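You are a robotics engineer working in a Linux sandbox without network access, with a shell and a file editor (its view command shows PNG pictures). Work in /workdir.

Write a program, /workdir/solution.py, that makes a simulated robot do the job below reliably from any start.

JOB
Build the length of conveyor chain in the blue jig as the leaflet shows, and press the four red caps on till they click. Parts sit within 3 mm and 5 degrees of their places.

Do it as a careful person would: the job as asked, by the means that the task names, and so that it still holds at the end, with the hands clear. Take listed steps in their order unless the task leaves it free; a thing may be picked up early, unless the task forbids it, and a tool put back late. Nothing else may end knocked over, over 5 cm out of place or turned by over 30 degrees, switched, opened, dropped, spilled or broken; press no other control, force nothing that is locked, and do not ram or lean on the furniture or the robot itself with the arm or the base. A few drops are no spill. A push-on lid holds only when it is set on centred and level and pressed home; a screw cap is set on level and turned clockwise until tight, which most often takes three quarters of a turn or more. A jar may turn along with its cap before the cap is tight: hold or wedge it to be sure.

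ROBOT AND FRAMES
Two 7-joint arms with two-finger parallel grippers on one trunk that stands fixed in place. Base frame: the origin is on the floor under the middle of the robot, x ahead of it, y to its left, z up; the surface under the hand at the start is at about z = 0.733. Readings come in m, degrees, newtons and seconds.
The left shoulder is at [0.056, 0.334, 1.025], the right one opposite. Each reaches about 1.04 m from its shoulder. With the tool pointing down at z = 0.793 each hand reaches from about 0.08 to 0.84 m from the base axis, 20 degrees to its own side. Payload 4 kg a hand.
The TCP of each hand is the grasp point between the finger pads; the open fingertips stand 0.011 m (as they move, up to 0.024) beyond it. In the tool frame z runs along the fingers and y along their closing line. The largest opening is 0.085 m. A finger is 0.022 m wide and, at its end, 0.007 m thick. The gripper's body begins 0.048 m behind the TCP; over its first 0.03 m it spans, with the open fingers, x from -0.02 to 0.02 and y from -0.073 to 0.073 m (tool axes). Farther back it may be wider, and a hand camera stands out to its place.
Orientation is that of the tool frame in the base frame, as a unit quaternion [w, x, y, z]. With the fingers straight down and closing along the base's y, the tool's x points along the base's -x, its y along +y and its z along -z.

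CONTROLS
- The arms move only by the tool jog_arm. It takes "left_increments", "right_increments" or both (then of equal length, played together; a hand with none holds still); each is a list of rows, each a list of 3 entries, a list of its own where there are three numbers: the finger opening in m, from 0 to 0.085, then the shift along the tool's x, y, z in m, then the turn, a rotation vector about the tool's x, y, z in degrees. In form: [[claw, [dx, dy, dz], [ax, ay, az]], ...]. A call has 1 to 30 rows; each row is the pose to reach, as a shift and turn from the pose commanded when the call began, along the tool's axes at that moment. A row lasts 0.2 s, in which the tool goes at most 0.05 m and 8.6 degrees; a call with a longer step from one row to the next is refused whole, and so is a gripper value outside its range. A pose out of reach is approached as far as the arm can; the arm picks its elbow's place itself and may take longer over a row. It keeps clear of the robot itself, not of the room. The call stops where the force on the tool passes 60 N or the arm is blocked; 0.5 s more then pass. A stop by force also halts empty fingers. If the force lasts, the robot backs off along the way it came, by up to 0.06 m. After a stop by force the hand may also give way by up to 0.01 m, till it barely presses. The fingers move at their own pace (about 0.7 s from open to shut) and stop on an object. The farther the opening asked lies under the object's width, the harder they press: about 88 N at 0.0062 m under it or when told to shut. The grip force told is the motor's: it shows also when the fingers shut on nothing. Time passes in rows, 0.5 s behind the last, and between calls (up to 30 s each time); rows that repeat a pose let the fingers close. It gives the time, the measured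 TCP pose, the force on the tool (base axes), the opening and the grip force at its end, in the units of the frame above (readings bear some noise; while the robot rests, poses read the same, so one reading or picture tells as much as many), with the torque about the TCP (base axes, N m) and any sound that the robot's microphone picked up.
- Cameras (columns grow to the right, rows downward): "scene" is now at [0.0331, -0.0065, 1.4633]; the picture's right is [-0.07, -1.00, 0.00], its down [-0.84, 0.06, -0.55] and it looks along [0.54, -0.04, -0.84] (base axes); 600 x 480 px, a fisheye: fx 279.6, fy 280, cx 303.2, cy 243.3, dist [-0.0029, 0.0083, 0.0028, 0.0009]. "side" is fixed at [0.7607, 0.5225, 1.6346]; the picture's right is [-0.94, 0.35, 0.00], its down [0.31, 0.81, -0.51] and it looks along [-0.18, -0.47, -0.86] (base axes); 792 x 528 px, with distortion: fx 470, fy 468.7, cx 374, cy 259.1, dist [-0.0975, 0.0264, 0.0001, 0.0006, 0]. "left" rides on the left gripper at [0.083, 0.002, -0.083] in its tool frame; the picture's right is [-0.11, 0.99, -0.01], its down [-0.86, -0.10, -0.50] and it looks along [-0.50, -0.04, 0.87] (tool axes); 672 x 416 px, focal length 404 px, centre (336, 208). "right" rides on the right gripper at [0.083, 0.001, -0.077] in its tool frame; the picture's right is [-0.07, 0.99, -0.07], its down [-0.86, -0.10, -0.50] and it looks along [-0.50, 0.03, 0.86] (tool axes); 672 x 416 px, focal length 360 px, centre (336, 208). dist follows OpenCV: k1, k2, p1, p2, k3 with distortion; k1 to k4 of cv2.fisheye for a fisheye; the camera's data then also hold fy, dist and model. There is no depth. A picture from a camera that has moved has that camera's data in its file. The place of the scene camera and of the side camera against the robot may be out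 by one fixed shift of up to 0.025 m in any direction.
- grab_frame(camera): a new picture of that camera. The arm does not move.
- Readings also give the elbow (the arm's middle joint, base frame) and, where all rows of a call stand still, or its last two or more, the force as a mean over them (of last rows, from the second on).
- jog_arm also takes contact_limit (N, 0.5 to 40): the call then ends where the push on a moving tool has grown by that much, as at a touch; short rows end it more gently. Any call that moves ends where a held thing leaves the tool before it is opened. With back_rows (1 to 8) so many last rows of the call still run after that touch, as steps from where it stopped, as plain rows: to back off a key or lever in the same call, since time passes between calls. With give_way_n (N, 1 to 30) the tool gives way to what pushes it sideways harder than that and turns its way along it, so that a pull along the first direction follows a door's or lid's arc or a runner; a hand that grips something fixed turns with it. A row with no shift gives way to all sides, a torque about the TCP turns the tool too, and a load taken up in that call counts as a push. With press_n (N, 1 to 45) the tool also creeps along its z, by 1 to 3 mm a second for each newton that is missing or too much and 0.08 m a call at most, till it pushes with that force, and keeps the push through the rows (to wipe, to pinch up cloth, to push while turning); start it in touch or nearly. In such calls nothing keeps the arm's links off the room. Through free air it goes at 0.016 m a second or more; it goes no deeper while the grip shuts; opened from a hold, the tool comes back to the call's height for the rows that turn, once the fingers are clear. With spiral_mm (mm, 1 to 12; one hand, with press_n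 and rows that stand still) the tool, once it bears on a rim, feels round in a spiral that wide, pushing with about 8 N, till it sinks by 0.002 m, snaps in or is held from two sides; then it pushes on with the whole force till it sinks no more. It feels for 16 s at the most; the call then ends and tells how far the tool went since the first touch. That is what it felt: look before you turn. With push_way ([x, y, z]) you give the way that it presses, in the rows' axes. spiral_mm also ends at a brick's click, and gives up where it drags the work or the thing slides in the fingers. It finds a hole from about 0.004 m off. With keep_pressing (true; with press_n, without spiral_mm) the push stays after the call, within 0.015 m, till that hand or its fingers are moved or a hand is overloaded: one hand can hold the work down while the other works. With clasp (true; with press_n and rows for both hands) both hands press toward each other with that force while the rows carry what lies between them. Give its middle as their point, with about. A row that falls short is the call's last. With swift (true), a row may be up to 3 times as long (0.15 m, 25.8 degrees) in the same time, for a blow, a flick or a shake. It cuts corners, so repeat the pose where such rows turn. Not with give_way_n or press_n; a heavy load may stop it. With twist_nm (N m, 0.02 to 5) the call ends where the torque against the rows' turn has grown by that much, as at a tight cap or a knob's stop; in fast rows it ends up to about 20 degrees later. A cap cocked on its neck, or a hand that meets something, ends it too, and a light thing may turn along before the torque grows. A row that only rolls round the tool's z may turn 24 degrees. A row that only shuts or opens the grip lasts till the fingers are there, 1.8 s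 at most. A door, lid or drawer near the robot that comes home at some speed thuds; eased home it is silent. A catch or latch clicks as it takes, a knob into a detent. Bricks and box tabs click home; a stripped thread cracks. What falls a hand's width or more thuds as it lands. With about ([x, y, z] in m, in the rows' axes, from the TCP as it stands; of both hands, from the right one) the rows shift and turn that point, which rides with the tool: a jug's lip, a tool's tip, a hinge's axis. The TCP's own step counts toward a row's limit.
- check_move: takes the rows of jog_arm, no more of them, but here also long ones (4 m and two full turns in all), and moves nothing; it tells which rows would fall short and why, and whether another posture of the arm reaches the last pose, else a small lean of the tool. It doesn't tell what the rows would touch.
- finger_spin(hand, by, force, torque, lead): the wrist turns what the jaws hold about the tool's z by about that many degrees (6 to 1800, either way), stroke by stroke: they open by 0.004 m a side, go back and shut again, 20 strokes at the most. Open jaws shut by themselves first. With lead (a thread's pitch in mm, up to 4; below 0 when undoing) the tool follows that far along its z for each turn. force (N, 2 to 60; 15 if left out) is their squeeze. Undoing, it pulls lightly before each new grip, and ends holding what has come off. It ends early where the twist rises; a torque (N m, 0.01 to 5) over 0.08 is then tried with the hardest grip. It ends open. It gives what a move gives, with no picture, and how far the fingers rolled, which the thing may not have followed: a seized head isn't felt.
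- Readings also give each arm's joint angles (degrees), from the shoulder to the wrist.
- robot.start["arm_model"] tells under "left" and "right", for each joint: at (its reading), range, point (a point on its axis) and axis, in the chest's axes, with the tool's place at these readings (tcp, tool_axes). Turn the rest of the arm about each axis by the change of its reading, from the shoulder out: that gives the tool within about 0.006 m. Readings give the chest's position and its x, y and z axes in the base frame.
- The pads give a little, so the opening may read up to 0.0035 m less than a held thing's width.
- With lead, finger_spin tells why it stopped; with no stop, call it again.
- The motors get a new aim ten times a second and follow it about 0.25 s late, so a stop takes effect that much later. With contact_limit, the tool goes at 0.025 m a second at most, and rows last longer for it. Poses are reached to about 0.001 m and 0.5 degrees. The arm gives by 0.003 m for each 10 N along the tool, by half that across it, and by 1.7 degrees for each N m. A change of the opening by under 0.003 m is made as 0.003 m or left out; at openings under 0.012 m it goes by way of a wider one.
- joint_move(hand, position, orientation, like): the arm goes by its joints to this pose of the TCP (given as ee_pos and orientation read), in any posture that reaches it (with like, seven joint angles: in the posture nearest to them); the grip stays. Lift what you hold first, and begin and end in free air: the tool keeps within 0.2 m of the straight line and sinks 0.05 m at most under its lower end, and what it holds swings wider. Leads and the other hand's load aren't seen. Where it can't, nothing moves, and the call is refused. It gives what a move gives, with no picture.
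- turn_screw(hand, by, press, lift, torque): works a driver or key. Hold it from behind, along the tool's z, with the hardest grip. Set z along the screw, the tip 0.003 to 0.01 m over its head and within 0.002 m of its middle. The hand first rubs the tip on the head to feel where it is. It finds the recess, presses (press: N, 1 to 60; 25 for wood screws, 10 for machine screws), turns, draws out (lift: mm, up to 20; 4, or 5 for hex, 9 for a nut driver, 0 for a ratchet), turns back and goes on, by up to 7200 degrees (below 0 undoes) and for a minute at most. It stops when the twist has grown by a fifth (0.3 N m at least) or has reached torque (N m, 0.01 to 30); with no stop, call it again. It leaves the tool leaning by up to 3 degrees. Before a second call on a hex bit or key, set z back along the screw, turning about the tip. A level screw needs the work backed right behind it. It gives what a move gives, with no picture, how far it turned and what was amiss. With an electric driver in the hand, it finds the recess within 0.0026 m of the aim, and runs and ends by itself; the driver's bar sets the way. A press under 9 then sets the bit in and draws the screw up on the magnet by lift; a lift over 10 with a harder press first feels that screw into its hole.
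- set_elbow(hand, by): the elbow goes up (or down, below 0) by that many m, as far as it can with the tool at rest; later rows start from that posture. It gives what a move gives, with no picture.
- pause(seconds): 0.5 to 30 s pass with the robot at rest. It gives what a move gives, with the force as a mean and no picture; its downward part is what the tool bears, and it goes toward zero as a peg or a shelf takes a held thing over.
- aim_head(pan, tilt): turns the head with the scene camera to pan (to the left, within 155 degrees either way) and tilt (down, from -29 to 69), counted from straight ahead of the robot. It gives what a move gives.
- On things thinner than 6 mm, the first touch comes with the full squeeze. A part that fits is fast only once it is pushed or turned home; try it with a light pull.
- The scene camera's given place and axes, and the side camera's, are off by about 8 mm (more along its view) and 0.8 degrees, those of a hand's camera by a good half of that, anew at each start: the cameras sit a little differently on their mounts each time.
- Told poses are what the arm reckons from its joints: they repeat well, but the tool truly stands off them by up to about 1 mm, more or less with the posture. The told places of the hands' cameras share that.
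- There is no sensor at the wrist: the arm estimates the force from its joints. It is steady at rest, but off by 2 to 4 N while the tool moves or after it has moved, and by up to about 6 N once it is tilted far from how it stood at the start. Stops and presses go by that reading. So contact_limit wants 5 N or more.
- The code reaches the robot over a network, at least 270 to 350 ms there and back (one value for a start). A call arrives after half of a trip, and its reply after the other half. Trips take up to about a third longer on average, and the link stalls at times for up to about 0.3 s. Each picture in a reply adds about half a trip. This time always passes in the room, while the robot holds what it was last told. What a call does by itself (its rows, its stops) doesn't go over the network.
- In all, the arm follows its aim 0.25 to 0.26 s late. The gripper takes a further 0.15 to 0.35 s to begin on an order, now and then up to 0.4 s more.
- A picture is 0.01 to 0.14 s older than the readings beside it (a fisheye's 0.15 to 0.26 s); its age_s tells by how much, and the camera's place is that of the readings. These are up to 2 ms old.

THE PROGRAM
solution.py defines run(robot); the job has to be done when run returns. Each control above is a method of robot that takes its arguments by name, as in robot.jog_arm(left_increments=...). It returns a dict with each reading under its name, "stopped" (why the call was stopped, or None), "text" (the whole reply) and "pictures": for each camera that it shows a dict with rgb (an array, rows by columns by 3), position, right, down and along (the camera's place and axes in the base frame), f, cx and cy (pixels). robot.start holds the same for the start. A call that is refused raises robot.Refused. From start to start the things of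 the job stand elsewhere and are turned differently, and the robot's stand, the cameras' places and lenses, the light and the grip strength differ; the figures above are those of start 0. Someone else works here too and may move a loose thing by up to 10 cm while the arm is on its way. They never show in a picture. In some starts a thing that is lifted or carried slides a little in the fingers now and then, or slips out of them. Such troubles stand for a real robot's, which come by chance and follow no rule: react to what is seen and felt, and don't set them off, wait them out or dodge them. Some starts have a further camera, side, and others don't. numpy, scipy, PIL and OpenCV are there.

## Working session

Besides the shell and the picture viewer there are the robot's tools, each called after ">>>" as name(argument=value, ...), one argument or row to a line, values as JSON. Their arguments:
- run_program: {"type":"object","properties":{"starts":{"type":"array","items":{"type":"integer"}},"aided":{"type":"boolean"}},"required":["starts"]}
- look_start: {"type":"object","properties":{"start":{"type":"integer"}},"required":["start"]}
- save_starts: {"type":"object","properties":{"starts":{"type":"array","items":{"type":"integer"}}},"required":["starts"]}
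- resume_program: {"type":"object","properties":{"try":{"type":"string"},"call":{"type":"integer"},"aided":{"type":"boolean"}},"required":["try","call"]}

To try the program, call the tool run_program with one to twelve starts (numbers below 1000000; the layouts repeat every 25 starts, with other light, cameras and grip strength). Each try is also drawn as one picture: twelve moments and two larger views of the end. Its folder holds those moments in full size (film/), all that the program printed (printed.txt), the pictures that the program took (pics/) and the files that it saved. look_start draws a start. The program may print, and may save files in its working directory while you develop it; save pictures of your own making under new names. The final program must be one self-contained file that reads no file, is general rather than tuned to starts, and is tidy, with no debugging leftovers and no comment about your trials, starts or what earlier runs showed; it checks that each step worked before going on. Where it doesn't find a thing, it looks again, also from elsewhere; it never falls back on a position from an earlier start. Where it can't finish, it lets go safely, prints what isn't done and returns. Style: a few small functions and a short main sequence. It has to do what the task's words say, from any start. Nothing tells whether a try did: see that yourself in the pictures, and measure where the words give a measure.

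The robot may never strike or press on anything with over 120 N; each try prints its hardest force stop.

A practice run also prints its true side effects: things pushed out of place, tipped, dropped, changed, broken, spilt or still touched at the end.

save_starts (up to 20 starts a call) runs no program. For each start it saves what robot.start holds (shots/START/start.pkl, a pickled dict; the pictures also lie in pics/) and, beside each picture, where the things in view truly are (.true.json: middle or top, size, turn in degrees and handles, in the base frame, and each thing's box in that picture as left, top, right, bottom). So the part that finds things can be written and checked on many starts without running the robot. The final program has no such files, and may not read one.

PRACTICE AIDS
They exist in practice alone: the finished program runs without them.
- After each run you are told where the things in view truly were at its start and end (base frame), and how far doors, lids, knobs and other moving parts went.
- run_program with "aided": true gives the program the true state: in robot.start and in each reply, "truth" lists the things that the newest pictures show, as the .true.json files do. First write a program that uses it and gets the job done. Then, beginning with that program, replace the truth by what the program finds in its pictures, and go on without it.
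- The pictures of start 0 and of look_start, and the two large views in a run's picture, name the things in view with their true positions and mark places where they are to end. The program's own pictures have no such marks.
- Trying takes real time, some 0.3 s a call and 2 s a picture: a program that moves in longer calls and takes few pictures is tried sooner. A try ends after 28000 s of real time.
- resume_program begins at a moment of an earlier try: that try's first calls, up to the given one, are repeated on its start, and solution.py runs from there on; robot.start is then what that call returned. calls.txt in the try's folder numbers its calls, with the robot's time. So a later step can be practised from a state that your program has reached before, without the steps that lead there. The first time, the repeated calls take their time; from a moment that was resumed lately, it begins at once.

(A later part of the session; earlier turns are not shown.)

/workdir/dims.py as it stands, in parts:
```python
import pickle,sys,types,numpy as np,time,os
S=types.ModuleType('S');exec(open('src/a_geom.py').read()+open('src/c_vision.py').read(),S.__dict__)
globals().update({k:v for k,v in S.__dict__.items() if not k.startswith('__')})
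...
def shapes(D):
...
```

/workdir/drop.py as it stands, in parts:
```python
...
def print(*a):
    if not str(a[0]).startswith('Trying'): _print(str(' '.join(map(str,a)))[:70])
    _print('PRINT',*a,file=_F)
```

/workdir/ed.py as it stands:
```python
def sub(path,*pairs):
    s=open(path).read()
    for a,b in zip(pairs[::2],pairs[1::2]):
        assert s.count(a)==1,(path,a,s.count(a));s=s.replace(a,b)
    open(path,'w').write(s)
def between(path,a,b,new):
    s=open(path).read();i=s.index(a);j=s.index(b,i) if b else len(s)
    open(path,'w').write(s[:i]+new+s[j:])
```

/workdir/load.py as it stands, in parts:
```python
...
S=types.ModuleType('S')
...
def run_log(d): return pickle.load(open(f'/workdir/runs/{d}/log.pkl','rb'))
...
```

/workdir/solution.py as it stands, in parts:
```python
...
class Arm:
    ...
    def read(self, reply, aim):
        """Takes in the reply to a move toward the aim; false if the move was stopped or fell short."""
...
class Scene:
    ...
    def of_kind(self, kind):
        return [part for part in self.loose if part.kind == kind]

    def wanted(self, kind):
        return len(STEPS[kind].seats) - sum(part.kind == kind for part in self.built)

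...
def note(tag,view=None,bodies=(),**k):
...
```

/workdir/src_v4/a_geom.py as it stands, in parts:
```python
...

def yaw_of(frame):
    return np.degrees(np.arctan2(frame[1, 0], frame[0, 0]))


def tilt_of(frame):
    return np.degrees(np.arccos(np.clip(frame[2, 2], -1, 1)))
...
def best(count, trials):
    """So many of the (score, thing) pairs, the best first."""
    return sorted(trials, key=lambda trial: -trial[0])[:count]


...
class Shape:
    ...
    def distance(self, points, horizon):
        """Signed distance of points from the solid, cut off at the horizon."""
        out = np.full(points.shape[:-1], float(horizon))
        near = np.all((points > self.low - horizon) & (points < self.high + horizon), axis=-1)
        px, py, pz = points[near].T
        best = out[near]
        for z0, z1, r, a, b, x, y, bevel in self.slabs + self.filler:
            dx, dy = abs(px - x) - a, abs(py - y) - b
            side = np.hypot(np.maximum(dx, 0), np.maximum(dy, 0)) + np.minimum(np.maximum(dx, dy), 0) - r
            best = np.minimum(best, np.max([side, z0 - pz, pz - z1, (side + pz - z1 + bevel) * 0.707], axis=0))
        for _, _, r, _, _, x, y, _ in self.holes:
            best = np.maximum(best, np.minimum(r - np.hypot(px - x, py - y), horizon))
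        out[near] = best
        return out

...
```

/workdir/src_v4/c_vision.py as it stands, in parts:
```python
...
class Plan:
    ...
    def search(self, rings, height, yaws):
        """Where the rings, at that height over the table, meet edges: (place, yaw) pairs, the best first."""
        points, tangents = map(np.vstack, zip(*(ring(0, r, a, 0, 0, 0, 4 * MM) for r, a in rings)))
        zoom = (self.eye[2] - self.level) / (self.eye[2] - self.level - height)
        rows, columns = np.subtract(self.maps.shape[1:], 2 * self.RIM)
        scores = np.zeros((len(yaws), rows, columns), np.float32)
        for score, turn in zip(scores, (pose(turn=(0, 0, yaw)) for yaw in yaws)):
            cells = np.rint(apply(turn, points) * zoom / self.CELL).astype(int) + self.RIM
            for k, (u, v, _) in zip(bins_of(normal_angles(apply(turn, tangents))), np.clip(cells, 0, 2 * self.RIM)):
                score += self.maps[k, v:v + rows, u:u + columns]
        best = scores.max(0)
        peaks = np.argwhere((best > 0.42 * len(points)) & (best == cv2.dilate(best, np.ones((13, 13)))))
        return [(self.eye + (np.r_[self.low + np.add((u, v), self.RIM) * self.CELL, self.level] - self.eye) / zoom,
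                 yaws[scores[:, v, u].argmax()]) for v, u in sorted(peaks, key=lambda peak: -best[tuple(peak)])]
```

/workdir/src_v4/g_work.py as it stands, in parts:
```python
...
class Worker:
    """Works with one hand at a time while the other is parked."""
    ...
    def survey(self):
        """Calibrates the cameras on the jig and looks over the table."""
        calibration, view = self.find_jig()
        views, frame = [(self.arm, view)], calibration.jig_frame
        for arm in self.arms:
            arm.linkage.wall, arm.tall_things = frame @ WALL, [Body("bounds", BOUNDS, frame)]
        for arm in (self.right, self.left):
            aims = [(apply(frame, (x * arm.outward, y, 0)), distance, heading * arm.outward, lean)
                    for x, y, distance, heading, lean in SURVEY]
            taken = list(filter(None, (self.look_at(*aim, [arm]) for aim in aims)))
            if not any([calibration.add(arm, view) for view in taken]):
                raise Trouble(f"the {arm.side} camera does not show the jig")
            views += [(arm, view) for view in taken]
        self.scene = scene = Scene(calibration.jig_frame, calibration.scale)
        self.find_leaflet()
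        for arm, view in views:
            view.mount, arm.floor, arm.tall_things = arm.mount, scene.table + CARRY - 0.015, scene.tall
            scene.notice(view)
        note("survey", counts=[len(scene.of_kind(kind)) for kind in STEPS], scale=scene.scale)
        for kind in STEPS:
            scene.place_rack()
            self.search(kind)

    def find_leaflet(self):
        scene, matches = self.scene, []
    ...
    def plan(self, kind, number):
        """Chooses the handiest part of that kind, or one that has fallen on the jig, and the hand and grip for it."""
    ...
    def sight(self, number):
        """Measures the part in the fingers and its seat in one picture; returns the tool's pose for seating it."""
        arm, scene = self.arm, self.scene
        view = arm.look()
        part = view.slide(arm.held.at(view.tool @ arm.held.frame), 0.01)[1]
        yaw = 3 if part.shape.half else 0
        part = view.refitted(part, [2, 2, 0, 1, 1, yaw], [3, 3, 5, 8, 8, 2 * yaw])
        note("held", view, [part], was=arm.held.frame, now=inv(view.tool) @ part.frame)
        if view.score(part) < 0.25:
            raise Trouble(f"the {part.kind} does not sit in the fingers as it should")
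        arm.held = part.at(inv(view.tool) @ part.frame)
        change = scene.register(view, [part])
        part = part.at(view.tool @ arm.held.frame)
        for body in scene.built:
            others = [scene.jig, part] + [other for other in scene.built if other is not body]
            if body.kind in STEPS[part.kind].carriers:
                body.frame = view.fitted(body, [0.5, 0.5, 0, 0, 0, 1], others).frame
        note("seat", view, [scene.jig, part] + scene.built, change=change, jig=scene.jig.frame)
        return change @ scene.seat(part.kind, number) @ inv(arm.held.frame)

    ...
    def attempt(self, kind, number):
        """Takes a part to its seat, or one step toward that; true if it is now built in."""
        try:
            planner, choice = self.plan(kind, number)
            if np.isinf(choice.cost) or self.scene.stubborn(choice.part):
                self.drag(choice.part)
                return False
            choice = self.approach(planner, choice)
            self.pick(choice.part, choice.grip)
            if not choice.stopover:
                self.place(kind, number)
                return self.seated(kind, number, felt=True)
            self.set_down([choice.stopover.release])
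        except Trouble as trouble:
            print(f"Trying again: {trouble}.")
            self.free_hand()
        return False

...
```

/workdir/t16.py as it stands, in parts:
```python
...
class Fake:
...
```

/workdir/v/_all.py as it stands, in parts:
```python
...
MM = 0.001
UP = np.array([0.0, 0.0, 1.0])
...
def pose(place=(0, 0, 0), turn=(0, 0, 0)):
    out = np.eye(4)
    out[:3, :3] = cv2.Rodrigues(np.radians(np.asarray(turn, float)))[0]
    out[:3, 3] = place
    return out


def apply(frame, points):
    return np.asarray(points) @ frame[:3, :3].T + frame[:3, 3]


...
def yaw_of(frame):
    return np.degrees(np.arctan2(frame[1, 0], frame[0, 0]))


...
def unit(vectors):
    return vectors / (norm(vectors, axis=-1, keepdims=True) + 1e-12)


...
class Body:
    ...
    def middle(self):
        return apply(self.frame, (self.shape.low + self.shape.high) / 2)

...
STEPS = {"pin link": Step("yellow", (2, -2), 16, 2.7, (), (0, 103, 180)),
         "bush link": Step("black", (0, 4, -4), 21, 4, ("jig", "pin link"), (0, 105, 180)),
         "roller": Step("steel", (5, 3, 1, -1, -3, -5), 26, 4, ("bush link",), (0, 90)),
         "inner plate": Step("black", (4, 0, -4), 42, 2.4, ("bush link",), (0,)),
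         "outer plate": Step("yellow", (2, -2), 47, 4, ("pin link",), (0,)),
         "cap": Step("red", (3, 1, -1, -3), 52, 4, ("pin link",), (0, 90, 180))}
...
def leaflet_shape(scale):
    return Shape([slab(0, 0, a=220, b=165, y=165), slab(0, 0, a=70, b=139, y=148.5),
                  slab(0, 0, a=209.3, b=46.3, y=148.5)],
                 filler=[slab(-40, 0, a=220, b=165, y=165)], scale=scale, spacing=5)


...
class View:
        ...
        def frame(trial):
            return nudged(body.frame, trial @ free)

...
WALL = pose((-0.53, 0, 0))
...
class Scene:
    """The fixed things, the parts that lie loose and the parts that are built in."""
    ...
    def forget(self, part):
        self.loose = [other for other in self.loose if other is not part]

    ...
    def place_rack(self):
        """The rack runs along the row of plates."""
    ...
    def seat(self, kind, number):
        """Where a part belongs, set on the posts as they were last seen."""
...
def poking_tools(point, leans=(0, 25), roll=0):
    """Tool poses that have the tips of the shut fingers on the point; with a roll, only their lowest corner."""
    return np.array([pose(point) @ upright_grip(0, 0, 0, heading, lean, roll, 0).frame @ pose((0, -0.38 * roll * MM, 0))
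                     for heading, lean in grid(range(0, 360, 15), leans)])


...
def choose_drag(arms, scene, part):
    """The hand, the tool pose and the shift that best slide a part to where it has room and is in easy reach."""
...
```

```bash
cd /workdir && python3 - <<'E'
from ed import *
sub('src/g_work.py',
"""        arm, scene = self.arm, self.scene
        tools = poking_tools(apply(cap.frame, UP * cap.shape.high))
""","""        arm, scene = self.arm, self.scene
        creep = 2 * MM * unit((cap.middle - arm.linkage.shoulder) * (1, 1, 0))  # a pressing arm gives way outward
        tools = poking_tools(apply(cap.frame, UP * cap.shape.high) - creep)
""",
"""    except Trouble as trouble:
        print(f"Giving up""","""    except Exception as trouble:  # whatever stops the work, the hands must still be taken clear
        print(f"Giving up""")
E
cat > t29.py <<'E'
from cases import *
from t16 import Fake
S.note=lambda *a,**k:None
W=Worker(Fake(3));LAY={}
for f in sorted(glob.glob('runs/01[2-9]_*/log.pkl')+glob.glob('runs/02*/log.pkl'))[::-1]:
    d=f.split('/')[1];st=int(d.split('start')[1])
    if st%25 in LAY: continue
    L=run_log(d);ST=[e for e in L if e['t']=='state']
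    if len(ST)==20: LAY[st%25]=([e for e in L if e['t']=='cal'][0],ST)
half=int(sys.argv[1]);bad=0;n=0
for a in range(half,25,2):
  for b in [(a+k)%25 for k in(3,7,12,18)]:
    (ca,SA),(cb,SB)=LAY[a],LAY[b];T=pose(ca['jig'][:3,3]-cb['jig'][:3,3]) if sys.argv[2]=='shift' else ca['jig']@inv(cb['jig'])
    sc=Scene(ca['jig'],cb['scale']);W.scene=sc
    sc.loose=[Body(k,sc.shapes[k],T@f) for k,f in SB[0]['loose']];sc.place_rack()
    sc.tall+=[Body(k,leaflet_shape(h[0]/.22),T@f) for k,f,h in SB[0]['fixed'] if k=='leaflet']
    for arm in W.arms: arm.linkage.wall=sc.jig.frame@WALL
    out=[]
    for kind,step in STEPS.items():
        for no in step.seats:
            P,c=W.plan(kind,no)
            if np.isinf(c.cost) or c.stopover:
                t='stop'
                if np.isinf(c.cost):
                    try: t='drag%s'%(choose_drag(W.arms,sc,c.part)[2][:2]*1e3).round()
                    except Trouble: t='NONE'
                out.append(f'{kind}{c.part.middle[:2].round(2)}y{yaw_of(c.part.frame)%180:.0f} {t}')
            sc.forget(c.part);sc.built.append(Body(kind,sc.shapes[kind],sc.seat(kind,no)))
    n+=1;bad+=bool(out)
    if out: print(a,b,*out,flush=True)
print(bad,'of',n)
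E
export OMP_NUM_THREADS=1; (timeout 560 python3 t29.py 0 rigid > v/o0.txt 2>&1 & timeout 560 python3 t29.py 1 rigid > v/o1.txt 2>&1; wait); cat v/o0.txt v/o1.txt
```

```text
4 11 inner plate[ 0.63 -0.3 ]y79 drag[18.  8.] outer plate[ 0.57 -0.29]y82 drag[-12.  16.]
8 11 inner plate[ 0.63 -0.47]y71 drag[18.  8.] outer plate[ 0.57 -0.45]y74 drag[-12.  16.]
8 15 bush link[0.95 0.1 ]y75 stop
8 20 bush link[0.95 0.14]y60 stop
7 10 inner plate[ 0.88 -0.22]y100 drag[-20.  -3.] inner plate[ 0.93 -0.23]y73 drag[-20.  -3.]
7 19 outer plate[ 0.9 -0.3]y80 drag[-20.   3.]
7 0 outer plate[ 0.89 -0.26]y103 drag[-20.  -3.]
```

```bash
cd /workdir && pgrep -f t29.py; grep -n "creep\|except Exception" src/g_work.py; cat v/o0.txt v/o1.txt | cut -c1-150; grep -h '^survey' runs/019_*/notes.txt runs/020_*/notes.txt | sort | cut -d' ' -f1-7 | uniq -c; python3 - <<'E'
from load import *
L=run_log('020_start211');s=[e for e in L if e['t']=='state'][0]
for k,f in s['loose']:
    if f[1,3]<-.2: print(k,f[:3,3].round(3),round(yaw_of(f)))
E
```

```text
271:        creep = 2 * MM * unit((cap.middle - arm.linkage.shoulder) * (1, 1, 0))  # a pressing arm gives way outward
272:        tools = poking_tools(apply(cap.frame, UP * cap.shape.high) - creep)
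330:    except Exception as trouble:  # whatever stops the work, the hands must still be taken clear
4 11 inner plate[ 0.63 -0.3 ]y79 drag[18.  8.] outer plate[ 0.57 -0.29]y82 drag[-12.  16.]
8 11 inner plate[ 0.63 -0.47]y71 drag[18.  8.] outer plate[ 0.57 -0.45]y74 drag[-12.  16.]
8 15 bush link[0.95 0.1 ]y75 stop
8 20 bush link[0.95 0.14]y60 stop
7 10 inner plate[ 0.88 -0.22]y100 drag[-20.  -3.] inner plate[ 0.93 -0.23]y73 drag[-20.  -3.]
7 19 outer plate[ 0.9 -0.3]y80 drag[-20.   3.]
7 0 outer plate[ 0.89 -0.26]y103 drag[-20.  -3.]
      1 survey counts=[2, 3, 5, 3, 2, 4]
     22 survey counts=[2, 3, 6, 3, 2, 4]
      1 survey counts=[2, 3, 6, 3, 3, 4]
inner plate [ 0.479 -0.303  0.746] 71
inner plate [ 0.593 -0.32   0.746] 74
outer plate [ 0.657 -0.328  0.746] 67
outer plate [ 0.534 -0.306  0.746] 77
inner plate [ 0.716 -0.343  0.746] 86
outer plate [ 0.562 -0.317  0.746] 77
```

```bash
cd /workdir && python3 - <<'E'
from ed import *
sub('src/g_work.py',
"""        for kind in STEPS:
            scene.place_rack()
""","""        for kind in STEPS:
            for surplus in scene.of_kind(kind)[scene.wanted(kind):]:
                scene.forget(surplus)
            scene.place_rack()
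""")
E
cat > final.sh <<'E'
#!/bin/bash
# final.sh -> clean solution.py (no notes)
cd /workdir; ./build.sh >/dev/null; sed -i '/^ *note(/d' solution.py
python3 - <<'PY'
import ast,re,collections
s=open('solution.py').read();t=ast.parse(s)
print(s.count('\n'),'lines; long:',[i+1 for i,l in enumerate(s.split('\n')) if len(l)>120],'note' in re.findall(r'\w+',s))
W=collections.Counter(re.findall(r'\w+',s))
names=[n.name for n in ast.walk(t) if isinstance(n,(ast.FunctionDef,ast.ClassDef))]+[n.id for n in ast.walk(t) if isinstance(n,ast.Name)]+[n.attr for n in ast.walk(t) if isinstance(n,ast.Attribute) and isinstance(n.ctx,ast.Store)]+[a.asname or a.name for n in ast.walk(t) if isinstance(n,(ast.Import,ast.ImportFrom)) for a in n.names]
print('once:',{n for n in names if W[n]==1})
for f in ast.walk(t):
    if isinstance(f,ast.FunctionDef):
        st={n.id for n in ast.walk(f) if isinstance(n,ast.Name) and isinstance(n.ctx,ast.Store)}|{a.arg for a in f.args.args};ld={n.id for n in ast.walk(f) if isinstance(n,ast.Name) and isinstance(n.ctx,ast.Load)}
        if st-ld-{'_','self'}: print('unused in',f.name,st-ld-{'_','self'})
        if f.end_lineno-f.lineno>24: print('long',f.name,f.end_lineno-f.lineno)
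PY
E
chmod +x final.sh; ./final.sh; sed -i 's/range(half,25,2)/range(half+10,25,2)/' t29.py; export OMP_NUM_THREADS=1; nohup python3 t29.py 0 rigid > v/o0.txt 2>&1 & nohup python3 /workdir/t29.py 1 rigid > /workdir/v/o1.txt 2>&1 & sleep 1; grep -n '#' /workdir/solution.py | cut -c1-170
```

```text
1527 lines; long: [] False
once: {'dict', 'run', 'bool', 'yaw_of'}
unused in search {'score'}
long postures 28
25:# ---------------------------------------------------------------- poses (4 x 4, metres and degrees)
74:# ---------------------------------------------------------------- shapes
178:# ---------------------------------------------------------------- the kit and the hand (mm, before scaling)
180:HALF = 25.4  # from a link's middle to each of its posts or holes
185:PLAY = 0.009  # how much wider than the part the fingers come down
186:CARRY = 0.095  # how high over the table a part is carried
188:# The leaflet's steps in order. Seats are counted in HALFs along the jig. A part that has come within `slack` of its
189:# height is in its pocket or on the posts of its carriers. Tilts are the ways in which it can lie on the table.
274:# ---------------------------------------------------------------- pictures
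530:# ---------------------------------------------------------------- arms
560:        self.wall = pose((0, -0.47, 0), (0, 0, 90))  # assumed close till the jig is found; x points away from it
635:        self.held = self.view = None  # the held part's frame is given in the tool's axes
636:        self.floor, self.tall_things = ROUGH_TABLE + CARRY, []  # what a travelling hand keeps over and clear of
638:        self.tare = self.load  # as read in free air
765:# ---------------------------------------------------------------- what stands on the table
768:# What to look for from above: kinds, tilts, the level they lie on, rings (radius, half length) and the rings' height.
772:LEVEL = (3, 3, 0, 0, 0, 6)  # how far a fit may shift and turn a part that lies level
773:TABLE_FRONT = 0.33  # from the jig's middle
774:# Kept clear of, counted from the jig: the wall on the right, and the other kit with its leaflet on the left.
850:            shared = 0.7 * miss.mean(0) * (kind == "jig")  # what the arm's own error explains
878:        self.sightings, self.blocked = {}, []  # how each part was seen; tool poses that met something unforeseen
1043:# ---------------------------------------------------------------- choosing grips
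1046:Grip = namedtuple("Grip", "frame width cost")  # the tool's pose in the part's frame
1047:Stopover = namedtuple("Stopover", "release rest cost")  # the part's frame as it is let go, and as it then lies
1167:        self.onward = self.best_costs(scene.seat(kind, number))  # for each arm and grip: the rest of the way
1204:# ---------------------------------------------------------------- the work
1208:# Where each hand looks first: outward and back from the jig's middle, from what distance, heading and lean.
1466:        creep = 2 * MM * unit((cap.middle - arm.linkage.shoulder) * (1, 1, 0))  # a pressing arm gives way outward
1524:    except Exception as trouble:  # whatever stops the work, the hands must still be taken clear
```

```bash
cd /workdir && python3 - <<'E'
from ed import *
sub('src/a_geom.py',"""def yaw_of(frame):
    return np.degrees(np.arctan2(frame[1, 0], frame[0, 0]))


""","","best = out[near]","least = out[near]","best = np.minimum(best, np.max","least = np.minimum(least, np.max","best = np.maximum(best, np.min","least = np.maximum(least, np.min","out[near] = best","out[near] = least")
sub('src/c_vision.py',"best = scores.max(0)","top = scores.max(0)","(best > 0.42 * len(points)) & (best == cv2.dilate(best,","(top > 0.42 * len(points)) & (top == cv2.dilate(top,","-best[tuple(peak)]","-top[tuple(peak)]")
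open('load.py','a').write("def yaw_of(frame): return np.degrees(np.arctan2(frame[1, 0], frame[0, 0]))\n")
E
./final.sh && rm -rf src_v5 && cp -r src src_v5 && md5sum solution.py
```

```text
1523 lines; long: [] False
once: {'bool', 'dict', 'run'}
unused in search {'score'}
long postures 28
cc7fd26568bfce15258f0349bf33923a  solution.py
```

>>> run_program(
  starts=[1020,2022,3007,4011,5021,6004,7016,8012,9002,10018,11009,12024],
)

```text
start 1020: the program ran to its end; ended at 1387 s after 558 calls; force stops 0; side effects: none; picture: runs/021_start1020/film.png
truly, at the start (base frame, m): pin link middle [0.519, 0.004, 0.758], turned 51.0 degrees; pin link middle [0.591, 0.281, 0.758], turned -29.0 degrees; bush link middle [0.49, 0.146, 0.748], turned -9.0 degrees; bush link middle [0.952, 0.311, 0.748], turned 64.0 degrees; bush link middle [0.762, 0.097, 0.748], turned -104.0 degrees; chain roller middle [0.698, 0.01, 0.744], turned 112.0 degrees; chain roller middle [0.697, -0.117, 0.744], turned -53.0 degrees; chain roller middle [0.632, 0.352, 0.744], turned -2.0 degrees; chain roller middle [0.548, -0.127, 0.744], turned -139.0 degrees; chain roller middle [0.749, -0.112, 0.744], turned 70.0 degrees; chain roller middle [0.773, 0.227, 0.744], turned -177.0 degrees; inner plate middle [0.572, -0.219, 0.753], turned -126.0 degrees; inner plate middle [0.617, -0.255, 0.753], turned -131.0 degrees; inner plate middle [0.662, -0.291, 0.753], turned 52.0 degrees; outer plate middle [0.703, -0.325, 0.753], turned -118.0 degrees; outer plate middle [0.753, -0.364, 0.753], turned 56.0 degrees
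truly, at the end (base frame, m): pin link middle [0.646, 0.055, 0.774], turned 89.0 degrees; pin link middle [0.644, -0.046, 0.774], turned -91.0 degrees; bush link middle [0.645, 0.005, 0.769], turned -91.0 degrees; bush link middle [0.643, -0.096, 0.769], turned 88.0 degrees; bush link middle [0.647, 0.105, 0.769], turned -91.0 degrees; chain roller middle [0.647, 0.13, 0.769], turned 111.0 degrees; chain roller middle [0.642, -0.121, 0.769], turned -83.0 degrees; chain roller middle [0.646, 0.029, 0.769], turned -64.0 degrees; chain roller middle [0.644, -0.021, 0.769], turned -156.0 degrees; chain roller middle [0.644, -0.072, 0.769], turned 9.0 degrees; chain roller middle [0.647, 0.08, 0.769], turned -132.0 degrees; inner plate middle [0.645, 0.005, 0.78], turned -91.0 degrees; inner plate middle [0.647, 0.105, 0.78], turned -90.0 degrees; inner plate middle [0.643, -0.096, 0.78], turned 88.0 degrees; outer plate middle [0.646, 0.055, 0.785], turned -91.0 degrees; outer plate middle [0.644, -0.046, 0.785], turned 89.0 degrees
Trying again: the fingers missed the pin link.
Trying again: the pin link slipped out of the fingers.
Trying again: the pin link slipped out of the fingers.
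Trying again: the bush link slipped out of the fingers.
Trying again: the bush link slipped out of the fingers.
Trying again: the outer plate slipped out of the fingers.
The chain is built and its caps clicked.

start 2022: the program ran to its end; ended at 1153 s after 466 calls; force stops 0; side effects: none; picture: runs/021_start2022/film.png
truly, at the start (base frame, m): pin link middle [0.448, 0.055, 0.755], turned 105.0 degrees; pin link middle [0.888, 0.136, 0.755], turned 67.0 degrees; bush link middle [0.732, 0.134, 0.744], turned 80.0 degrees; bush link middle [0.628, 0.225, 0.744], turned -30.0 degrees; bush link middle [0.585, 0.033, 0.744], turned 94.0 degrees; chain roller middle [0.716, -0.198, 0.739], turned -30.0 degrees; chain roller middle [0.492, 0.144, 0.739], turned 154.0 degrees; chain roller middle [0.494, -0.286, 0.739], turned 39.0 degrees; chain roller middle [0.499, -0.152, 0.739], turned 94.0 degrees; chain roller middle [0.746, -0.144, 0.739], turned 6.0 degrees; chain roller middle [0.768, -0.406, 0.739], turned 24.0 degrees; inner plate middle [0.439, -0.381, 0.749], turned -108.0 degrees; inner plate middle [0.547, -0.42, 0.749], turned -109.0 degrees; inner plate middle [0.654, -0.461, 0.749], turned -127.0 degrees; outer plate middle [0.6, -0.442, 0.749], turned 67.0 degrees; outer plate middle [0.49, -0.405, 0.749], turned 73.0 degrees
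truly, at the end (base frame, m): pin link middle [0.632, -0.049, 0.771], turned 80.0 degrees; pin link middle [0.613, -0.152, 0.771], turned 80.0 degrees; bush link middle [0.641, 0.003, 0.766], turned 80.0 degrees; bush link middle [0.603, -0.204, 0.766], turned -101.0 degrees; bush link middle [0.622, -0.1, 0.766], turned 80.0 degrees; chain roller middle [0.617, -0.126, 0.766], turned 18.0 degrees; chain roller middle [0.645, 0.029, 0.766], turned 160.0 degrees; chain roller middle [0.598, -0.23, 0.766], turned 89.0 degrees; chain roller middle [0.608, -0.178, 0.766], turned 23.0 degrees; chain roller middle [0.627, -0.074, 0.766], turned -65.0 degrees; chain roller middle [0.637, -0.023, 0.766], turned 74.0 degrees; inner plate middle [0.602, -0.204, 0.777], turned -101.0 degrees; inner plate middle [0.622, -0.1, 0.777], turned -101.0 degrees; inner plate middle [0.641, 0.003, 0.777], turned -99.0 degrees; outer plate middle [0.632, -0.049, 0.782], turned 79.0 degrees; outer plate middle [0.612, -0.152, 0.782], turned 80.0 degrees
The chain is built and its caps clicked.

start 3007: the program ran to its end; ended at 1198 s after 488 calls; force stops 0; side effects: none; picture: runs/021_start3007/film.png
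truly, at the start (base frame, m): pin link middle [0.507, 0.254, 0.761], turned 179.0 degrees; pin link middle [0.581, 0.365, 0.761], turned 173.0 degrees; bush link middle [0.674, 0.248, 0.751], turned -149.0 degrees; bush link middle [0.686, 0.403, 0.751], turned -113.0 degrees; bush link middle [0.576, 0.268, 0.751], turned -73.0 degrees; chain roller middle [0.704, 0.197, 0.746], turned -35.0 degrees; chain roller middle [0.835, 0.273, 0.746], turned 62.0 degrees; chain roller middle [0.574, -0.032, 0.746], turned -116.0 degrees; chain roller middle [0.736, 0.109, 0.746], turned -43.0 degrees; chain roller middle [0.57, -0.13, 0.746], turned 13.0 degrees; chain roller middle [0.831, -0.065, 0.746], turned 93.0 degrees; inner plate middle [0.614, -0.253, 0.756], turned 94.0 degrees; inner plate middle [0.669, -0.256, 0.756], turned 91.0 degrees; inner plate middle [0.724, -0.25, 0.756], turned -108.0 degrees; outer plate middle [0.78, -0.257, 0.756], turned 102.0 degrees; outer plate middle [0.838, -0.253, 0.756], turned 93.0 degrees
truly, at the end (base frame, m): pin link middle [0.676, -0.016, 0.777], turned 103.0 degrees; pin link middle [0.654, 0.085, 0.777], turned 103.0 degrees; bush link middle [0.687, -0.067, 0.772], turned -78.0 degrees; bush link middle [0.665, 0.034, 0.772], turned -78.0 degrees; bush link middle [0.642, 0.134, 0.772], turned -77.0 degrees; chain roller middle [0.637, 0.159, 0.773], turned -21.0 degrees; chain roller middle [0.67, 0.008, 0.773], turned 58.0 degrees; chain roller middle [0.649, 0.109, 0.773], turned -132.0 degrees; chain roller middle [0.66, 0.059, 0.773], turned -61.0 degrees; chain roller middle [0.682, -0.042, 0.773], turned -32.0 degrees; chain roller middle [0.692, -0.093, 0.773], turned 15.0 degrees; inner plate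 middle [0.642, 0.134, 0.783], turned 103.0 degrees; inner plate middle [0.687, -0.068, 0.783], turned 102.0 degrees; inner plate middle [0.665, 0.034, 0.783], turned -78.0 degrees; outer plate middle [0.654, 0.085, 0.788], turned -78.0 degrees; outer plate middle [0.676, -0.017, 0.788], turned 102.0 degrees
Trying again: the roller slipped out of the fingers.
Trying again: the fingers missed the cap.
The chain is built and its caps clicked.

start 4011: the program ran to its end; ended at 1231 s after 491 calls; force stops 0; side effects: none; picture: runs/021_start4011/film.png
truly, at the start (base frame, m): pin link middle [0.362, 0.068, 0.753], turned -150.0 degrees; pin link middle [0.649, 0.285, 0.753], turned -42.0 degrees; bush link middle [0.72, -0.039, 0.744], turned 37.0 degrees; bush link middle [0.495, 0.21, 0.744], turned 82.0 degrees; bush link middle [0.515, 0.32, 0.744], turned -113.0 degrees; chain roller middle [0.474, 0.083, 0.739], turned 170.0 degrees; chain roller middle [0.701, 0.188, 0.739], turned 103.0 degrees; chain roller middle [0.709, 0.325, 0.739], turned 113.0 degrees; chain roller middle [0.763, -0.143, 0.739], turned 35.0 degrees; chain roller middle [0.833, 0.328, 0.739], turned -70.0 degrees; chain roller middle [0.622, -0.072, 0.739], turned -156.0 degrees; inner plate middle [0.478, -0.303, 0.749], turned -109.0 degrees; inner plate middle [0.593, -0.32, 0.749], turned 74.0 degrees; inner plate middle [0.716, -0.344, 0.749], turned 86.0 degrees; outer plate middle [0.657, -0.328, 0.749], turned 67.0 degrees; outer plate middle [0.534, -0.306, 0.749], turned 77.0 degrees
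truly, at the end (base frame, m): pin link middle [0.57, -0.055, 0.769], turned -92.0 degrees; pin link middle [0.573, 0.046, 0.769], turned -92.0 degrees; bush link middle [0.567, -0.105, 0.764], turned 87.0 degrees; bush link middle [0.572, -0.004, 0.764], turned 88.0 degrees; bush link middle [0.575, 0.097, 0.764], turned -92.0 degrees; chain roller middle [0.571, -0.03, 0.765], turned -134.0 degrees; chain roller middle [0.573, 0.021, 0.765], turned 26.0 degrees; chain roller middle [0.569, -0.081, 0.765], turned -141.0 degrees; chain roller middle [0.566, -0.131, 0.765], turned -21.0 degrees; chain roller middle [0.575, 0.071, 0.765], turned -13.0 degrees; chain roller middle [0.577, 0.122, 0.765], turned -158.0 degrees; inner plate middle [0.568, -0.105, 0.775], turned -93.0 degrees; inner plate middle [0.575, 0.098, 0.775], turned 88.0 degrees; inner plate middle [0.572, -0.005, 0.775], turned 88.0 degrees; outer plate middle [0.573, 0.046, 0.78], turned 88.0 degrees; outer plate middle [0.57, -0.055, 0.78], turned 88.0 degrees
Trying again: the roller slipped out of the fingers.
Trying again: the inner plate slipped out of the fingers.
The chain is built and its caps clicked.

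start 5021: the program ran to its end; ended at 1238 s after 495 calls; force stops 0; side effects: none; picture: runs/021_start5021/film.png
truly, at the start (base frame, m): pin link middle [0.408, 0.081, 0.751], turned -89.0 degrees; pin link middle [0.73, 0.366, 0.751], turned -55.0 degrees; bush link middle [0.401, 0.232, 0.741], turned 84.0 degrees; bush link middle [0.754, 0.073, 0.741], turned 105.0 degrees; bush link middle [0.758, 0.274, 0.741], turned 53.0 degrees; chain roller middle [0.491, 0.059, 0.736], turned -164.0 degrees; chain roller middle [0.551, -0.018, 0.736], turned 89.0 degrees; chain roller middle [0.694, 0.115, 0.736], turned 90.0 degrees; chain roller middle [0.714, -0.046, 0.736], turned -144.0 degrees; chain roller middle [0.426, -0.121, 0.736], turned 93.0 degrees; chain roller middle [0.749, -0.132, 0.736], turned 42.0 degrees; inner plate middle [0.732, -0.224, 0.744], turned -80.0 degrees; inner plate middle [0.623, -0.228, 0.744], turned 98.0 degrees; inner plate middle [0.845, -0.228, 0.744], turned -92.0 degrees; outer plate middle [0.79, -0.231, 0.744], turned -90.0 degrees; outer plate middle [0.679, -0.222, 0.744], turned 94.0 degrees
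truly, at the end (base frame, m): pin link middle [0.641, 0.01, 0.768], turned -80.0 degrees; pin link middle [0.622, 0.115, 0.768], turned -80.0 degrees; bush link middle [0.65, -0.043, 0.763], turned 100.0 degrees; bush link middle [0.631, 0.062, 0.763], turned 100.0 degrees; bush link middle [0.612, 0.167, 0.763], turned 101.0 degrees; chain roller middle [0.636, 0.036, 0.763], turned 174.0 degrees; chain roller middle [0.627, 0.088, 0.763], turned 27.0 degrees; chain roller middle [0.608, 0.192, 0.763], turned 101.0 degrees; chain roller middle [0.618, 0.14, 0.763], turned -69.0 degrees; chain roller middle [0.645, -0.016, 0.763], turned 43.0 degrees; chain roller middle [0.654, -0.069, 0.763], turned -23.0 degrees; inner plate middle [0.632, 0.062, 0.774], turned 100.0 degrees; inner plate middle [0.613, 0.167, 0.774], turned 101.0 degrees; inner plate middle [0.65, -0.042, 0.774], turned -80.0 degrees; outer plate middle [0.641, 0.009, 0.779], turned -80.0 degrees; outer plate middle [0.622, 0.115, 0.779], turned -80.0 degrees
Trying again: the roller slipped out of the fingers.
Trying again: the roller slipped out of the fingers.
The chain is built and its caps clicked.

start 6004: the program ran to its end; ended at 1253 s after 500 calls; force stops 0; side effects: none; picture: runs/021_start6004/film.png
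truly, at the start (base frame, m): pin link middle [0.387, 0.204, 0.744], turned -102.0 degrees; pin link middle [0.542, 0.207, 0.744], turned -141.0 degrees; bush link middle [0.81, 0.374, 0.734], turned -157.0 degrees; bush link middle [0.543, 0.295, 0.734], turned -100.0 degrees; bush link middle [0.721, 0.345, 0.734], turned 102.0 degrees; chain roller middle [0.632, 0.166, 0.729], turned 166.0 degrees; chain roller middle [0.781, 0.269, 0.729], turned -126.0 degrees; chain roller middle [0.739, -0.084, 0.729], turned 78.0 degrees; chain roller middle [0.536, -0.182, 0.729], turned 12.0 degrees; chain roller middle [0.652, -0.086, 0.729], turned -96.0 degrees; chain roller middle [0.525, 0.028, 0.729], turned -145.0 degrees; inner plate middle [0.59, -0.321, 0.74], turned -75.0 degrees; inner plate middle [0.649, -0.307, 0.74], turned 101.0 degrees; inner plate middle [0.768, -0.278, 0.74], turned -75.0 degrees; outer plate middle [0.709, -0.292, 0.74], turned -79.0 degrees; outer plate middle [0.826, -0.259, 0.74], turned 107.0 degrees
truly, at the end (base frame, m): pin link middle [0.582, -0.037, 0.759], turned -87.0 degrees; pin link middle [0.577, 0.062, 0.759], turned -87.0 degrees; bush link middle [0.584, -0.087, 0.755], turned 92.0 degrees; bush link middle [0.574, 0.111, 0.755], turned -87.0 degrees; bush link middle [0.579, 0.012, 0.755], turned 92.0 degrees; chain roller middle [0.578, 0.036, 0.755], turned 93.0 degrees; chain roller middle [0.576, 0.086, 0.755], turned -64.0 degrees; chain roller middle [0.58, -0.013, 0.755], turned -11.0 degrees; chain roller middle [0.585, -0.111, 0.755], turned 74.0 degrees; chain roller middle [0.573, 0.135, 0.755], turned -94.0 degrees; chain roller middle [0.583, -0.062, 0.755], turned 174.0 degrees; inner plate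 middle [0.58, 0.012, 0.765], turned -88.0 degrees; inner plate middle [0.574, 0.111, 0.765], turned -87.0 degrees; inner plate middle [0.585, -0.087, 0.765], turned -88.0 degrees; outer plate middle [0.577, 0.062, 0.77], turned 93.0 degrees; outer plate middle [0.582, -0.037, 0.77], turned 92.0 degrees
The chain is built and its caps clicked.

start 7016: the program ran to its end; ended at 1247 s after 497 calls; force stops 0; side effects: none; picture: runs/021_start7016/film.png
truly, at the start (base frame, m): pin link middle [0.552, 0.196, 0.759], turned 87.0 degrees; pin link middle [0.731, -0.082, 0.759], turned -112.0 degrees; bush link middle [0.786, 0.124, 0.749], turned -178.0 degrees; bush link middle [0.532, -0.002, 0.749], turned 141.0 degrees; bush link middle [0.887, 0.2, 0.749], turned 133.0 degrees; chain roller middle [0.707, 0.16, 0.744], turned 55.0 degrees; chain roller middle [0.622, 0.229, 0.744], turned -111.0 degrees; chain roller middle [0.528, -0.123, 0.744], turned -48.0 degrees; chain roller middle [0.622, 0.093, 0.744], turned 166.0 degrees; chain roller middle [0.483, -0.48, 0.744], turned -149.0 degrees; chain roller middle [0.506, -0.263, 0.744], turned 34.0 degrees; inner plate middle [0.698, -0.385, 0.755], turned -72.0 degrees; inner plate middle [0.591, -0.38, 0.755], turned -86.0 degrees; inner plate middle [0.645, -0.376, 0.755], turned 83.0 degrees; outer plate middle [0.529, -0.377, 0.755], turned -105.0 degrees; outer plate middle [0.755, -0.387, 0.755], turned -102.0 degrees
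truly, at the end (base frame, m): pin link middle [0.619, -0.164, 0.775], turned 80.0 degrees; pin link middle [0.636, -0.065, 0.775], turned -100.0 degrees; bush link middle [0.61, -0.213, 0.77], turned 79.0 degrees; bush link middle [0.628, -0.114, 0.77], turned 80.0 degrees; bush link middle [0.645, -0.016, 0.77], turned 80.0 degrees; chain roller middle [0.615, -0.188, 0.77], turned 120.0 degrees; chain roller middle [0.632, -0.09, 0.77], turned -61.0 degrees; chain roller middle [0.65, 0.009, 0.77], turned -42.0 degrees; chain roller middle [0.624, -0.139, 0.77], turned -175.0 degrees; chain roller middle [0.605, -0.238, 0.77], turned 112.0 degrees; inner plate middle [0.646, -0.016, 0.78], turned 80.0 degrees; inner plate middle [0.611, -0.213, 0.78], turned -100.0 degrees; inner plate middle [0.628, -0.114, 0.78], turned 80.0 degrees; outer plate middle [0.637, -0.065, 0.785], turned -100.0 degrees; outer plate middle [0.619, -0.164, 0.785], turned -100.0 degrees; retaining cap middle [0.641, -0.04, 0.795], turned -40.0 degrees
Trying again: the fingers missed the bush link.
Trying again: the roller slipped out of the fingers.
The chain is built and its caps clicked.

start 8012: the program ran to its end; ended at 1243 s after 493 calls; force stops 0; side effects: none; picture: runs/021_start8012/film.png
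truly, at the start (base frame, m): pin link middle [0.59, 0.241, 0.757], turned 22.0 degrees; pin link middle [0.827, 0.194, 0.757], turned -102.0 degrees; bush link middle [0.602, 0.141, 0.747], turned -1.0 degrees; bush link middle [0.933, 0.192, 0.747], turned -11.0 degrees; bush link middle [0.732, 0.083, 0.747], turned -12.0 degrees; chain roller middle [0.738, 0.251, 0.742], turned -162.0 degrees; chain roller middle [0.761, 0.002, 0.742], turned -54.0 degrees; chain roller middle [0.528, -0.056, 0.742], turned -168.0 degrees; chain roller middle [0.809, 0.125, 0.742], turned -111.0 degrees; chain roller middle [0.522, -0.147, 0.742], turned -150.0 degrees; chain roller middle [0.717, -0.141, 0.742], turned -84.0 degrees; inner plate middle [0.564, -0.395, 0.752], turned 91.0 degrees; inner plate middle [0.614, -0.381, 0.752], turned 101.0 degrees; inner plate middle [0.669, -0.368, 0.752], turned 105.0 degrees; outer plate middle [0.725, -0.355, 0.752], turned -79.0 degrees; outer plate middle [0.778, -0.34, 0.752], turned 117.0 degrees
truly, at the end (base frame, m): pin link middle [0.603, -0.111, 0.772], turned 81.0 degrees; pin link middle [0.619, -0.012, 0.772], turned -99.0 degrees; bush link middle [0.611, -0.062, 0.768], turned 81.0 degrees; bush link middle [0.595, -0.16, 0.768], turned -100.0 degrees; bush link middle [0.626, 0.037, 0.768], turned -99.0 degrees; chain roller middle [0.607, -0.086, 0.768], turned -126.0 degrees; chain roller middle [0.63, 0.061, 0.768], turned -107.0 degrees; chain roller middle [0.623, 0.012, 0.768], turned -117.0 degrees; chain roller middle [0.615, -0.038, 0.768], turned 165.0 degrees; chain roller middle [0.591, -0.185, 0.768], turned -174.0 degrees; chain roller middle [0.599, -0.136, 0.768], turned -154.0 degrees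; inner plate middle [0.61, -0.062, 0.778], turned 81.0 degrees; inner plate middle [0.595, -0.16, 0.778], turned 80.0 degrees; inner plate middle [0.626, 0.037, 0.778], turned -99.0 degrees; outer plate middle [0.603, -0.111, 0.783], turned -99.0 degrees; outer plate middle [0.618, -0.012, 0.783], turned -99.0 degrees
Trying again: the fingers missed the roller.
The chain is built and its caps clicked.

start 9002: the program ran to its end; ended at 1483 s after 565 calls; force stops 0; side effects: none; picture: runs/021_start9002/film.png
truly, at the start (base frame, m): pin link middle [0.378, 0.065, 0.753], turned -141.0 degrees; pin link middle [0.519, 0.187, 0.753], turned -135.0 degrees; bush link middle [0.725, 0.008, 0.743], turned 14.0 degrees; bush link middle [0.696, 0.092, 0.743], turned 151.0 degrees; bush link middle [0.711, 0.261, 0.743], turned -74.0 degrees; chain roller middle [0.448, -0.029, 0.739], turned -123.0 degrees; chain roller middle [0.416, -0.091, 0.739], turned -79.0 degrees; chain roller middle [0.772, 0.155, 0.739], turned 24.0 degrees; chain roller middle [0.745, -0.05, 0.739], turned 118.0 degrees; chain roller middle [0.701, 0.168, 0.739], turned 114.0 degrees; chain roller middle [0.536, -0.081, 0.739], turned 105.0 degrees; inner plate middle [0.488, -0.268, 0.748], turned -117.0 degrees; inner plate middle [0.719, -0.305, 0.748], turned -104.0 degrees; inner plate middle [0.605, -0.289, 0.748], turned 103.0 degrees; outer plate middle [0.66, -0.305, 0.748], turned 92.0 degrees; outer plate middle [0.546, -0.284, 0.748], turned -110.0 degrees
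truly, at the end (base frame, m): pin link middle [0.61, -0.1, 0.768], turned -86.0 degrees; pin link middle [0.604, -0.004, 0.768], turned -86.0 degrees; bush link middle [0.613, -0.148, 0.763], turned 93.0 degrees; bush link middle [0.601, 0.044, 0.763], turned 94.0 degrees; bush link middle [0.607, -0.052, 0.763], turned -86.0 degrees; chain roller middle [0.612, -0.124, 0.763], turned 165.0 degrees; chain roller middle [0.615, -0.172, 0.763], turned -91.0 degrees; chain roller middle [0.606, -0.028, 0.763], turned -47.0 degrees; chain roller middle [0.6, 0.067, 0.763], turned 152.0 degrees; chain roller middle [0.609, -0.076, 0.763], turned 53.0 degrees; chain roller middle [0.603, 0.019, 0.763], turned 168.0 degrees; inner plate middle [0.613, -0.148, 0.773], turned -87.0 degrees; inner plate middle [0.601, 0.044, 0.773], turned -86.0 degrees; inner plate middle [0.608, -0.052, 0.773], turned 94.0 degrees; outer plate middle [0.61, -0.1, 0.778], turned 94.0 degrees; outer plate middle [0.604, -0.004, 0.778], turned -86.0 degrees
Trying again: the pin link slipped out of the fingers.
Trying again: the roller slipped out of the fingers.
Trying again: the roller slipped out of the fingers.
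Trying again: the cap slipped out of the fingers.
The chain is built and its caps clicked.

start 10018: the program ran to its end; ended at 1214 s after 470 calls; force stops 0; side effects: none; picture: runs/021_start10018/film.png
truly, at the start (base frame, m): pin link middle [0.901, 0.412, 0.756], turned 36.0 degrees; pin link middle [0.376, 0.344, 0.756], turned 88.0 degrees; bush link middle [0.565, 0.285, 0.747], turned -26.0 degrees; bush link middle [0.704, 0.391, 0.747], turned -50.0 degrees; bush link middle [0.779, 0.337, 0.747], turned -90.0 degrees; chain roller middle [0.471, 0.186, 0.743], turned -88.0 degrees; chain roller middle [0.739, 0.426, 0.743], turned 136.0 degrees; chain roller middle [0.55, 0.161, 0.743], turned -62.0 degrees; chain roller middle [0.645, 0.315, 0.743], turned 32.0 degrees; chain roller middle [0.818, -0.085, 0.743], turned 70.0 degrees; chain roller middle [0.804, 0.013, 0.743], turned -144.0 degrees; inner plate middle [0.544, -0.158, 0.754], turned -97.0 degrees; inner plate middle [0.711, -0.228, 0.754], turned 56.0 degrees; inner plate middle [0.655, -0.205, 0.754], turned 48.0 degrees; outer plate middle [0.605, -0.181, 0.754], turned 64.0 degrees; outer plate middle [0.758, -0.255, 0.754], turned 43.0 degrees
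truly, at the end (base frame, m): pin link middle [0.672, 0.01, 0.771], turned 102.0 degrees; pin link middle [0.652, 0.102, 0.771], turned 102.0 degrees; bush link middle [0.681, -0.036, 0.766], turned -79.0 degrees; bush link middle [0.643, 0.148, 0.766], turned -77.0 degrees; bush link middle [0.662, 0.056, 0.766], turned -78.0 degrees; chain roller middle [0.677, -0.013, 0.767], turned -136.0 degrees; chain roller middle [0.638, 0.171, 0.767], turned 74.0 degrees; chain roller middle [0.667, 0.033, 0.767], turned -95.0 degrees; chain roller middle [0.658, 0.078, 0.767], turned -15.0 degrees; chain roller middle [0.686, -0.06, 0.767], turned -8.0 degrees; chain roller middle [0.648, 0.125, 0.767], turned 138.0 degrees; inner plate middle [0.643, 0.148, 0.776], turned -77.0 degrees; inner plate middle [0.681, -0.036, 0.776], turned 101.0 degrees; inner plate middle [0.663, 0.056, 0.776], turned 102.0 degrees; outer plate middle [0.672, 0.009, 0.781], turned 102.0 degrees; outer plate middle [0.653, 0.102, 0.781], turned 102.0 degrees
The chain is built and its caps clicked.

start 11009: the program ran to its end; ended at 1201 s after 483 calls; force stops 0; side effects: none; picture: runs/021_start11009/film.png
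truly, at the start (base frame, m): pin link middle [0.595, 0.184, 0.755], turned -40.0 degrees; pin link middle [0.462, -0.107, 0.755], turned 54.0 degrees; bush link middle [0.568, 0.289, 0.744], turned -177.0 degrees; bush link middle [0.88, 0.17, 0.744], turned -121.0 degrees; bush link middle [0.797, -0.037, 0.744], turned 112.0 degrees; chain roller middle [0.775, 0.038, 0.739], turned 81.0 degrees; chain roller middle [0.79, -0.124, 0.739], turned -94.0 degrees; chain roller middle [0.715, -0.119, 0.739], turned -104.0 degrees; chain roller middle [0.683, 0.047, 0.739], turned -75.0 degrees; chain roller middle [0.672, -0.077, 0.739], turned 164.0 degrees; chain roller middle [0.749, 0.234, 0.739], turned -170.0 degrees; inner plate middle [0.695, -0.379, 0.747], turned -69.0 degrees; inner plate middle [0.513, -0.403, 0.747], turned 86.0 degrees; inner plate middle [0.579, -0.391, 0.747], turned -72.0 degrees; outer plate middle [0.453, -0.411, 0.747], turned 97.0 degrees; outer plate middle [0.639, -0.387, 0.747], turned -91.0 degrees
truly, at the end (base frame, m): pin link middle [0.605, -0.043, 0.772], turned -98.0 degrees; pin link middle [0.59, -0.151, 0.772], turned 81.0 degrees; bush link middle [0.612, 0.011, 0.767], turned -97.0 degrees; bush link middle [0.597, -0.097, 0.767], turned -98.0 degrees; bush link middle [0.581, -0.205, 0.767], turned 82.0 degrees; chain roller middle [0.585, -0.178, 0.767], turned 12.0 degrees; chain roller middle [0.594, -0.124, 0.767], turned -27.0 degrees; chain roller middle [0.616, 0.038, 0.767], turned -97.0 degrees; chain roller middle [0.601, -0.069, 0.767], turned -143.0 degrees; chain roller middle [0.609, -0.016, 0.767], turned -144.0 degrees; chain roller middle [0.577, -0.232, 0.767], turned -106.0 degrees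; inner plate middle [0.598, -0.097, 0.778], turned -99.0 degrees; inner plate middle [0.582, -0.205, 0.778], turned 82.0 degrees; inner plate middle [0.613, 0.011, 0.778], turned 83.0 degrees; outer plate middle [0.59, -0.151, 0.784], turned 81.0 degrees; outer plate middle [0.605, -0.042, 0.784], turned -98.0 degrees
Trying again: the inner plate slipped out of the fingers.
The chain is built and its caps clicked.

start 12024: the program ran to its end; ended at 1183 s after 469 calls; force stops 0; side effects: none; picture: runs/021_start12024/film.png
truly, at the start (base frame, m): pin link middle [0.456, 0.333, 0.762], turned -133.0 degrees; pin link middle [0.416, 0.092, 0.762], turned 133.0 degrees; bush link middle [0.692, 0.083, 0.752], turned -135.0 degrees; bush link middle [0.607, 0.267, 0.752], turned -76.0 degrees; bush link middle [0.733, 0.312, 0.752], turned 80.0 degrees; chain roller middle [0.53, -0.059, 0.747], turned 10.0 degrees; chain roller middle [0.508, 0.006, 0.747], turned -134.0 degrees; chain roller middle [0.707, 0.147, 0.747], turned -156.0 degrees; chain roller middle [0.497, -0.195, 0.747], turned 91.0 degrees; chain roller middle [0.512, -0.402, 0.747], turned -60.0 degrees; chain roller middle [0.684, -0.089, 0.747], turned -172.0 degrees; inner plate middle [0.679, -0.305, 0.756], turned 96.0 degrees; inner plate middle [0.619, -0.304, 0.756], turned 92.0 degrees; inner plate middle [0.794, -0.325, 0.756], turned -91.0 degrees; outer plate middle [0.737, -0.32, 0.756], turned -102.0 degrees; outer plate middle [0.558, -0.293, 0.756], turned -72.0 degrees
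truly, at the end (base frame, m): pin link middle [0.607, -0.096, 0.778], turned -89.0 degrees; pin link middle [0.605, 0.005, 0.778], turned 91.0 degrees; bush link middle [0.607, -0.146, 0.773], turned -90.0 degrees; bush link middle [0.605, 0.055, 0.773], turned -89.0 degrees; bush link middle [0.606, -0.046, 0.773], turned 92.0 degrees; chain roller middle [0.606, -0.021, 0.773], turned -48.0 degrees; chain roller middle [0.607, -0.071, 0.773], turned 138.0 degrees; chain roller middle [0.606, 0.03, 0.773], turned -95.0 degrees; chain roller middle [0.608, -0.12, 0.773], turned 31.0 degrees; chain roller middle [0.607, -0.171, 0.773], turned 15.0 degrees; chain roller middle [0.605, 0.08, 0.773], turned 130.0 degrees; inner plate middle [0.604, 0.055, 0.784], turned -89.0 degrees; inner plate middle [0.606, -0.046, 0.784], turned 91.0 degrees; inner plate middle [0.607, -0.146, 0.784], turned -90.0 degrees; outer plate middle [0.607, -0.096, 0.789], turned -89.0 degrees; outer plate middle [0.605, 0.005, 0.789], turned -89.0 degrees
The chain is built and its caps clicked.
```

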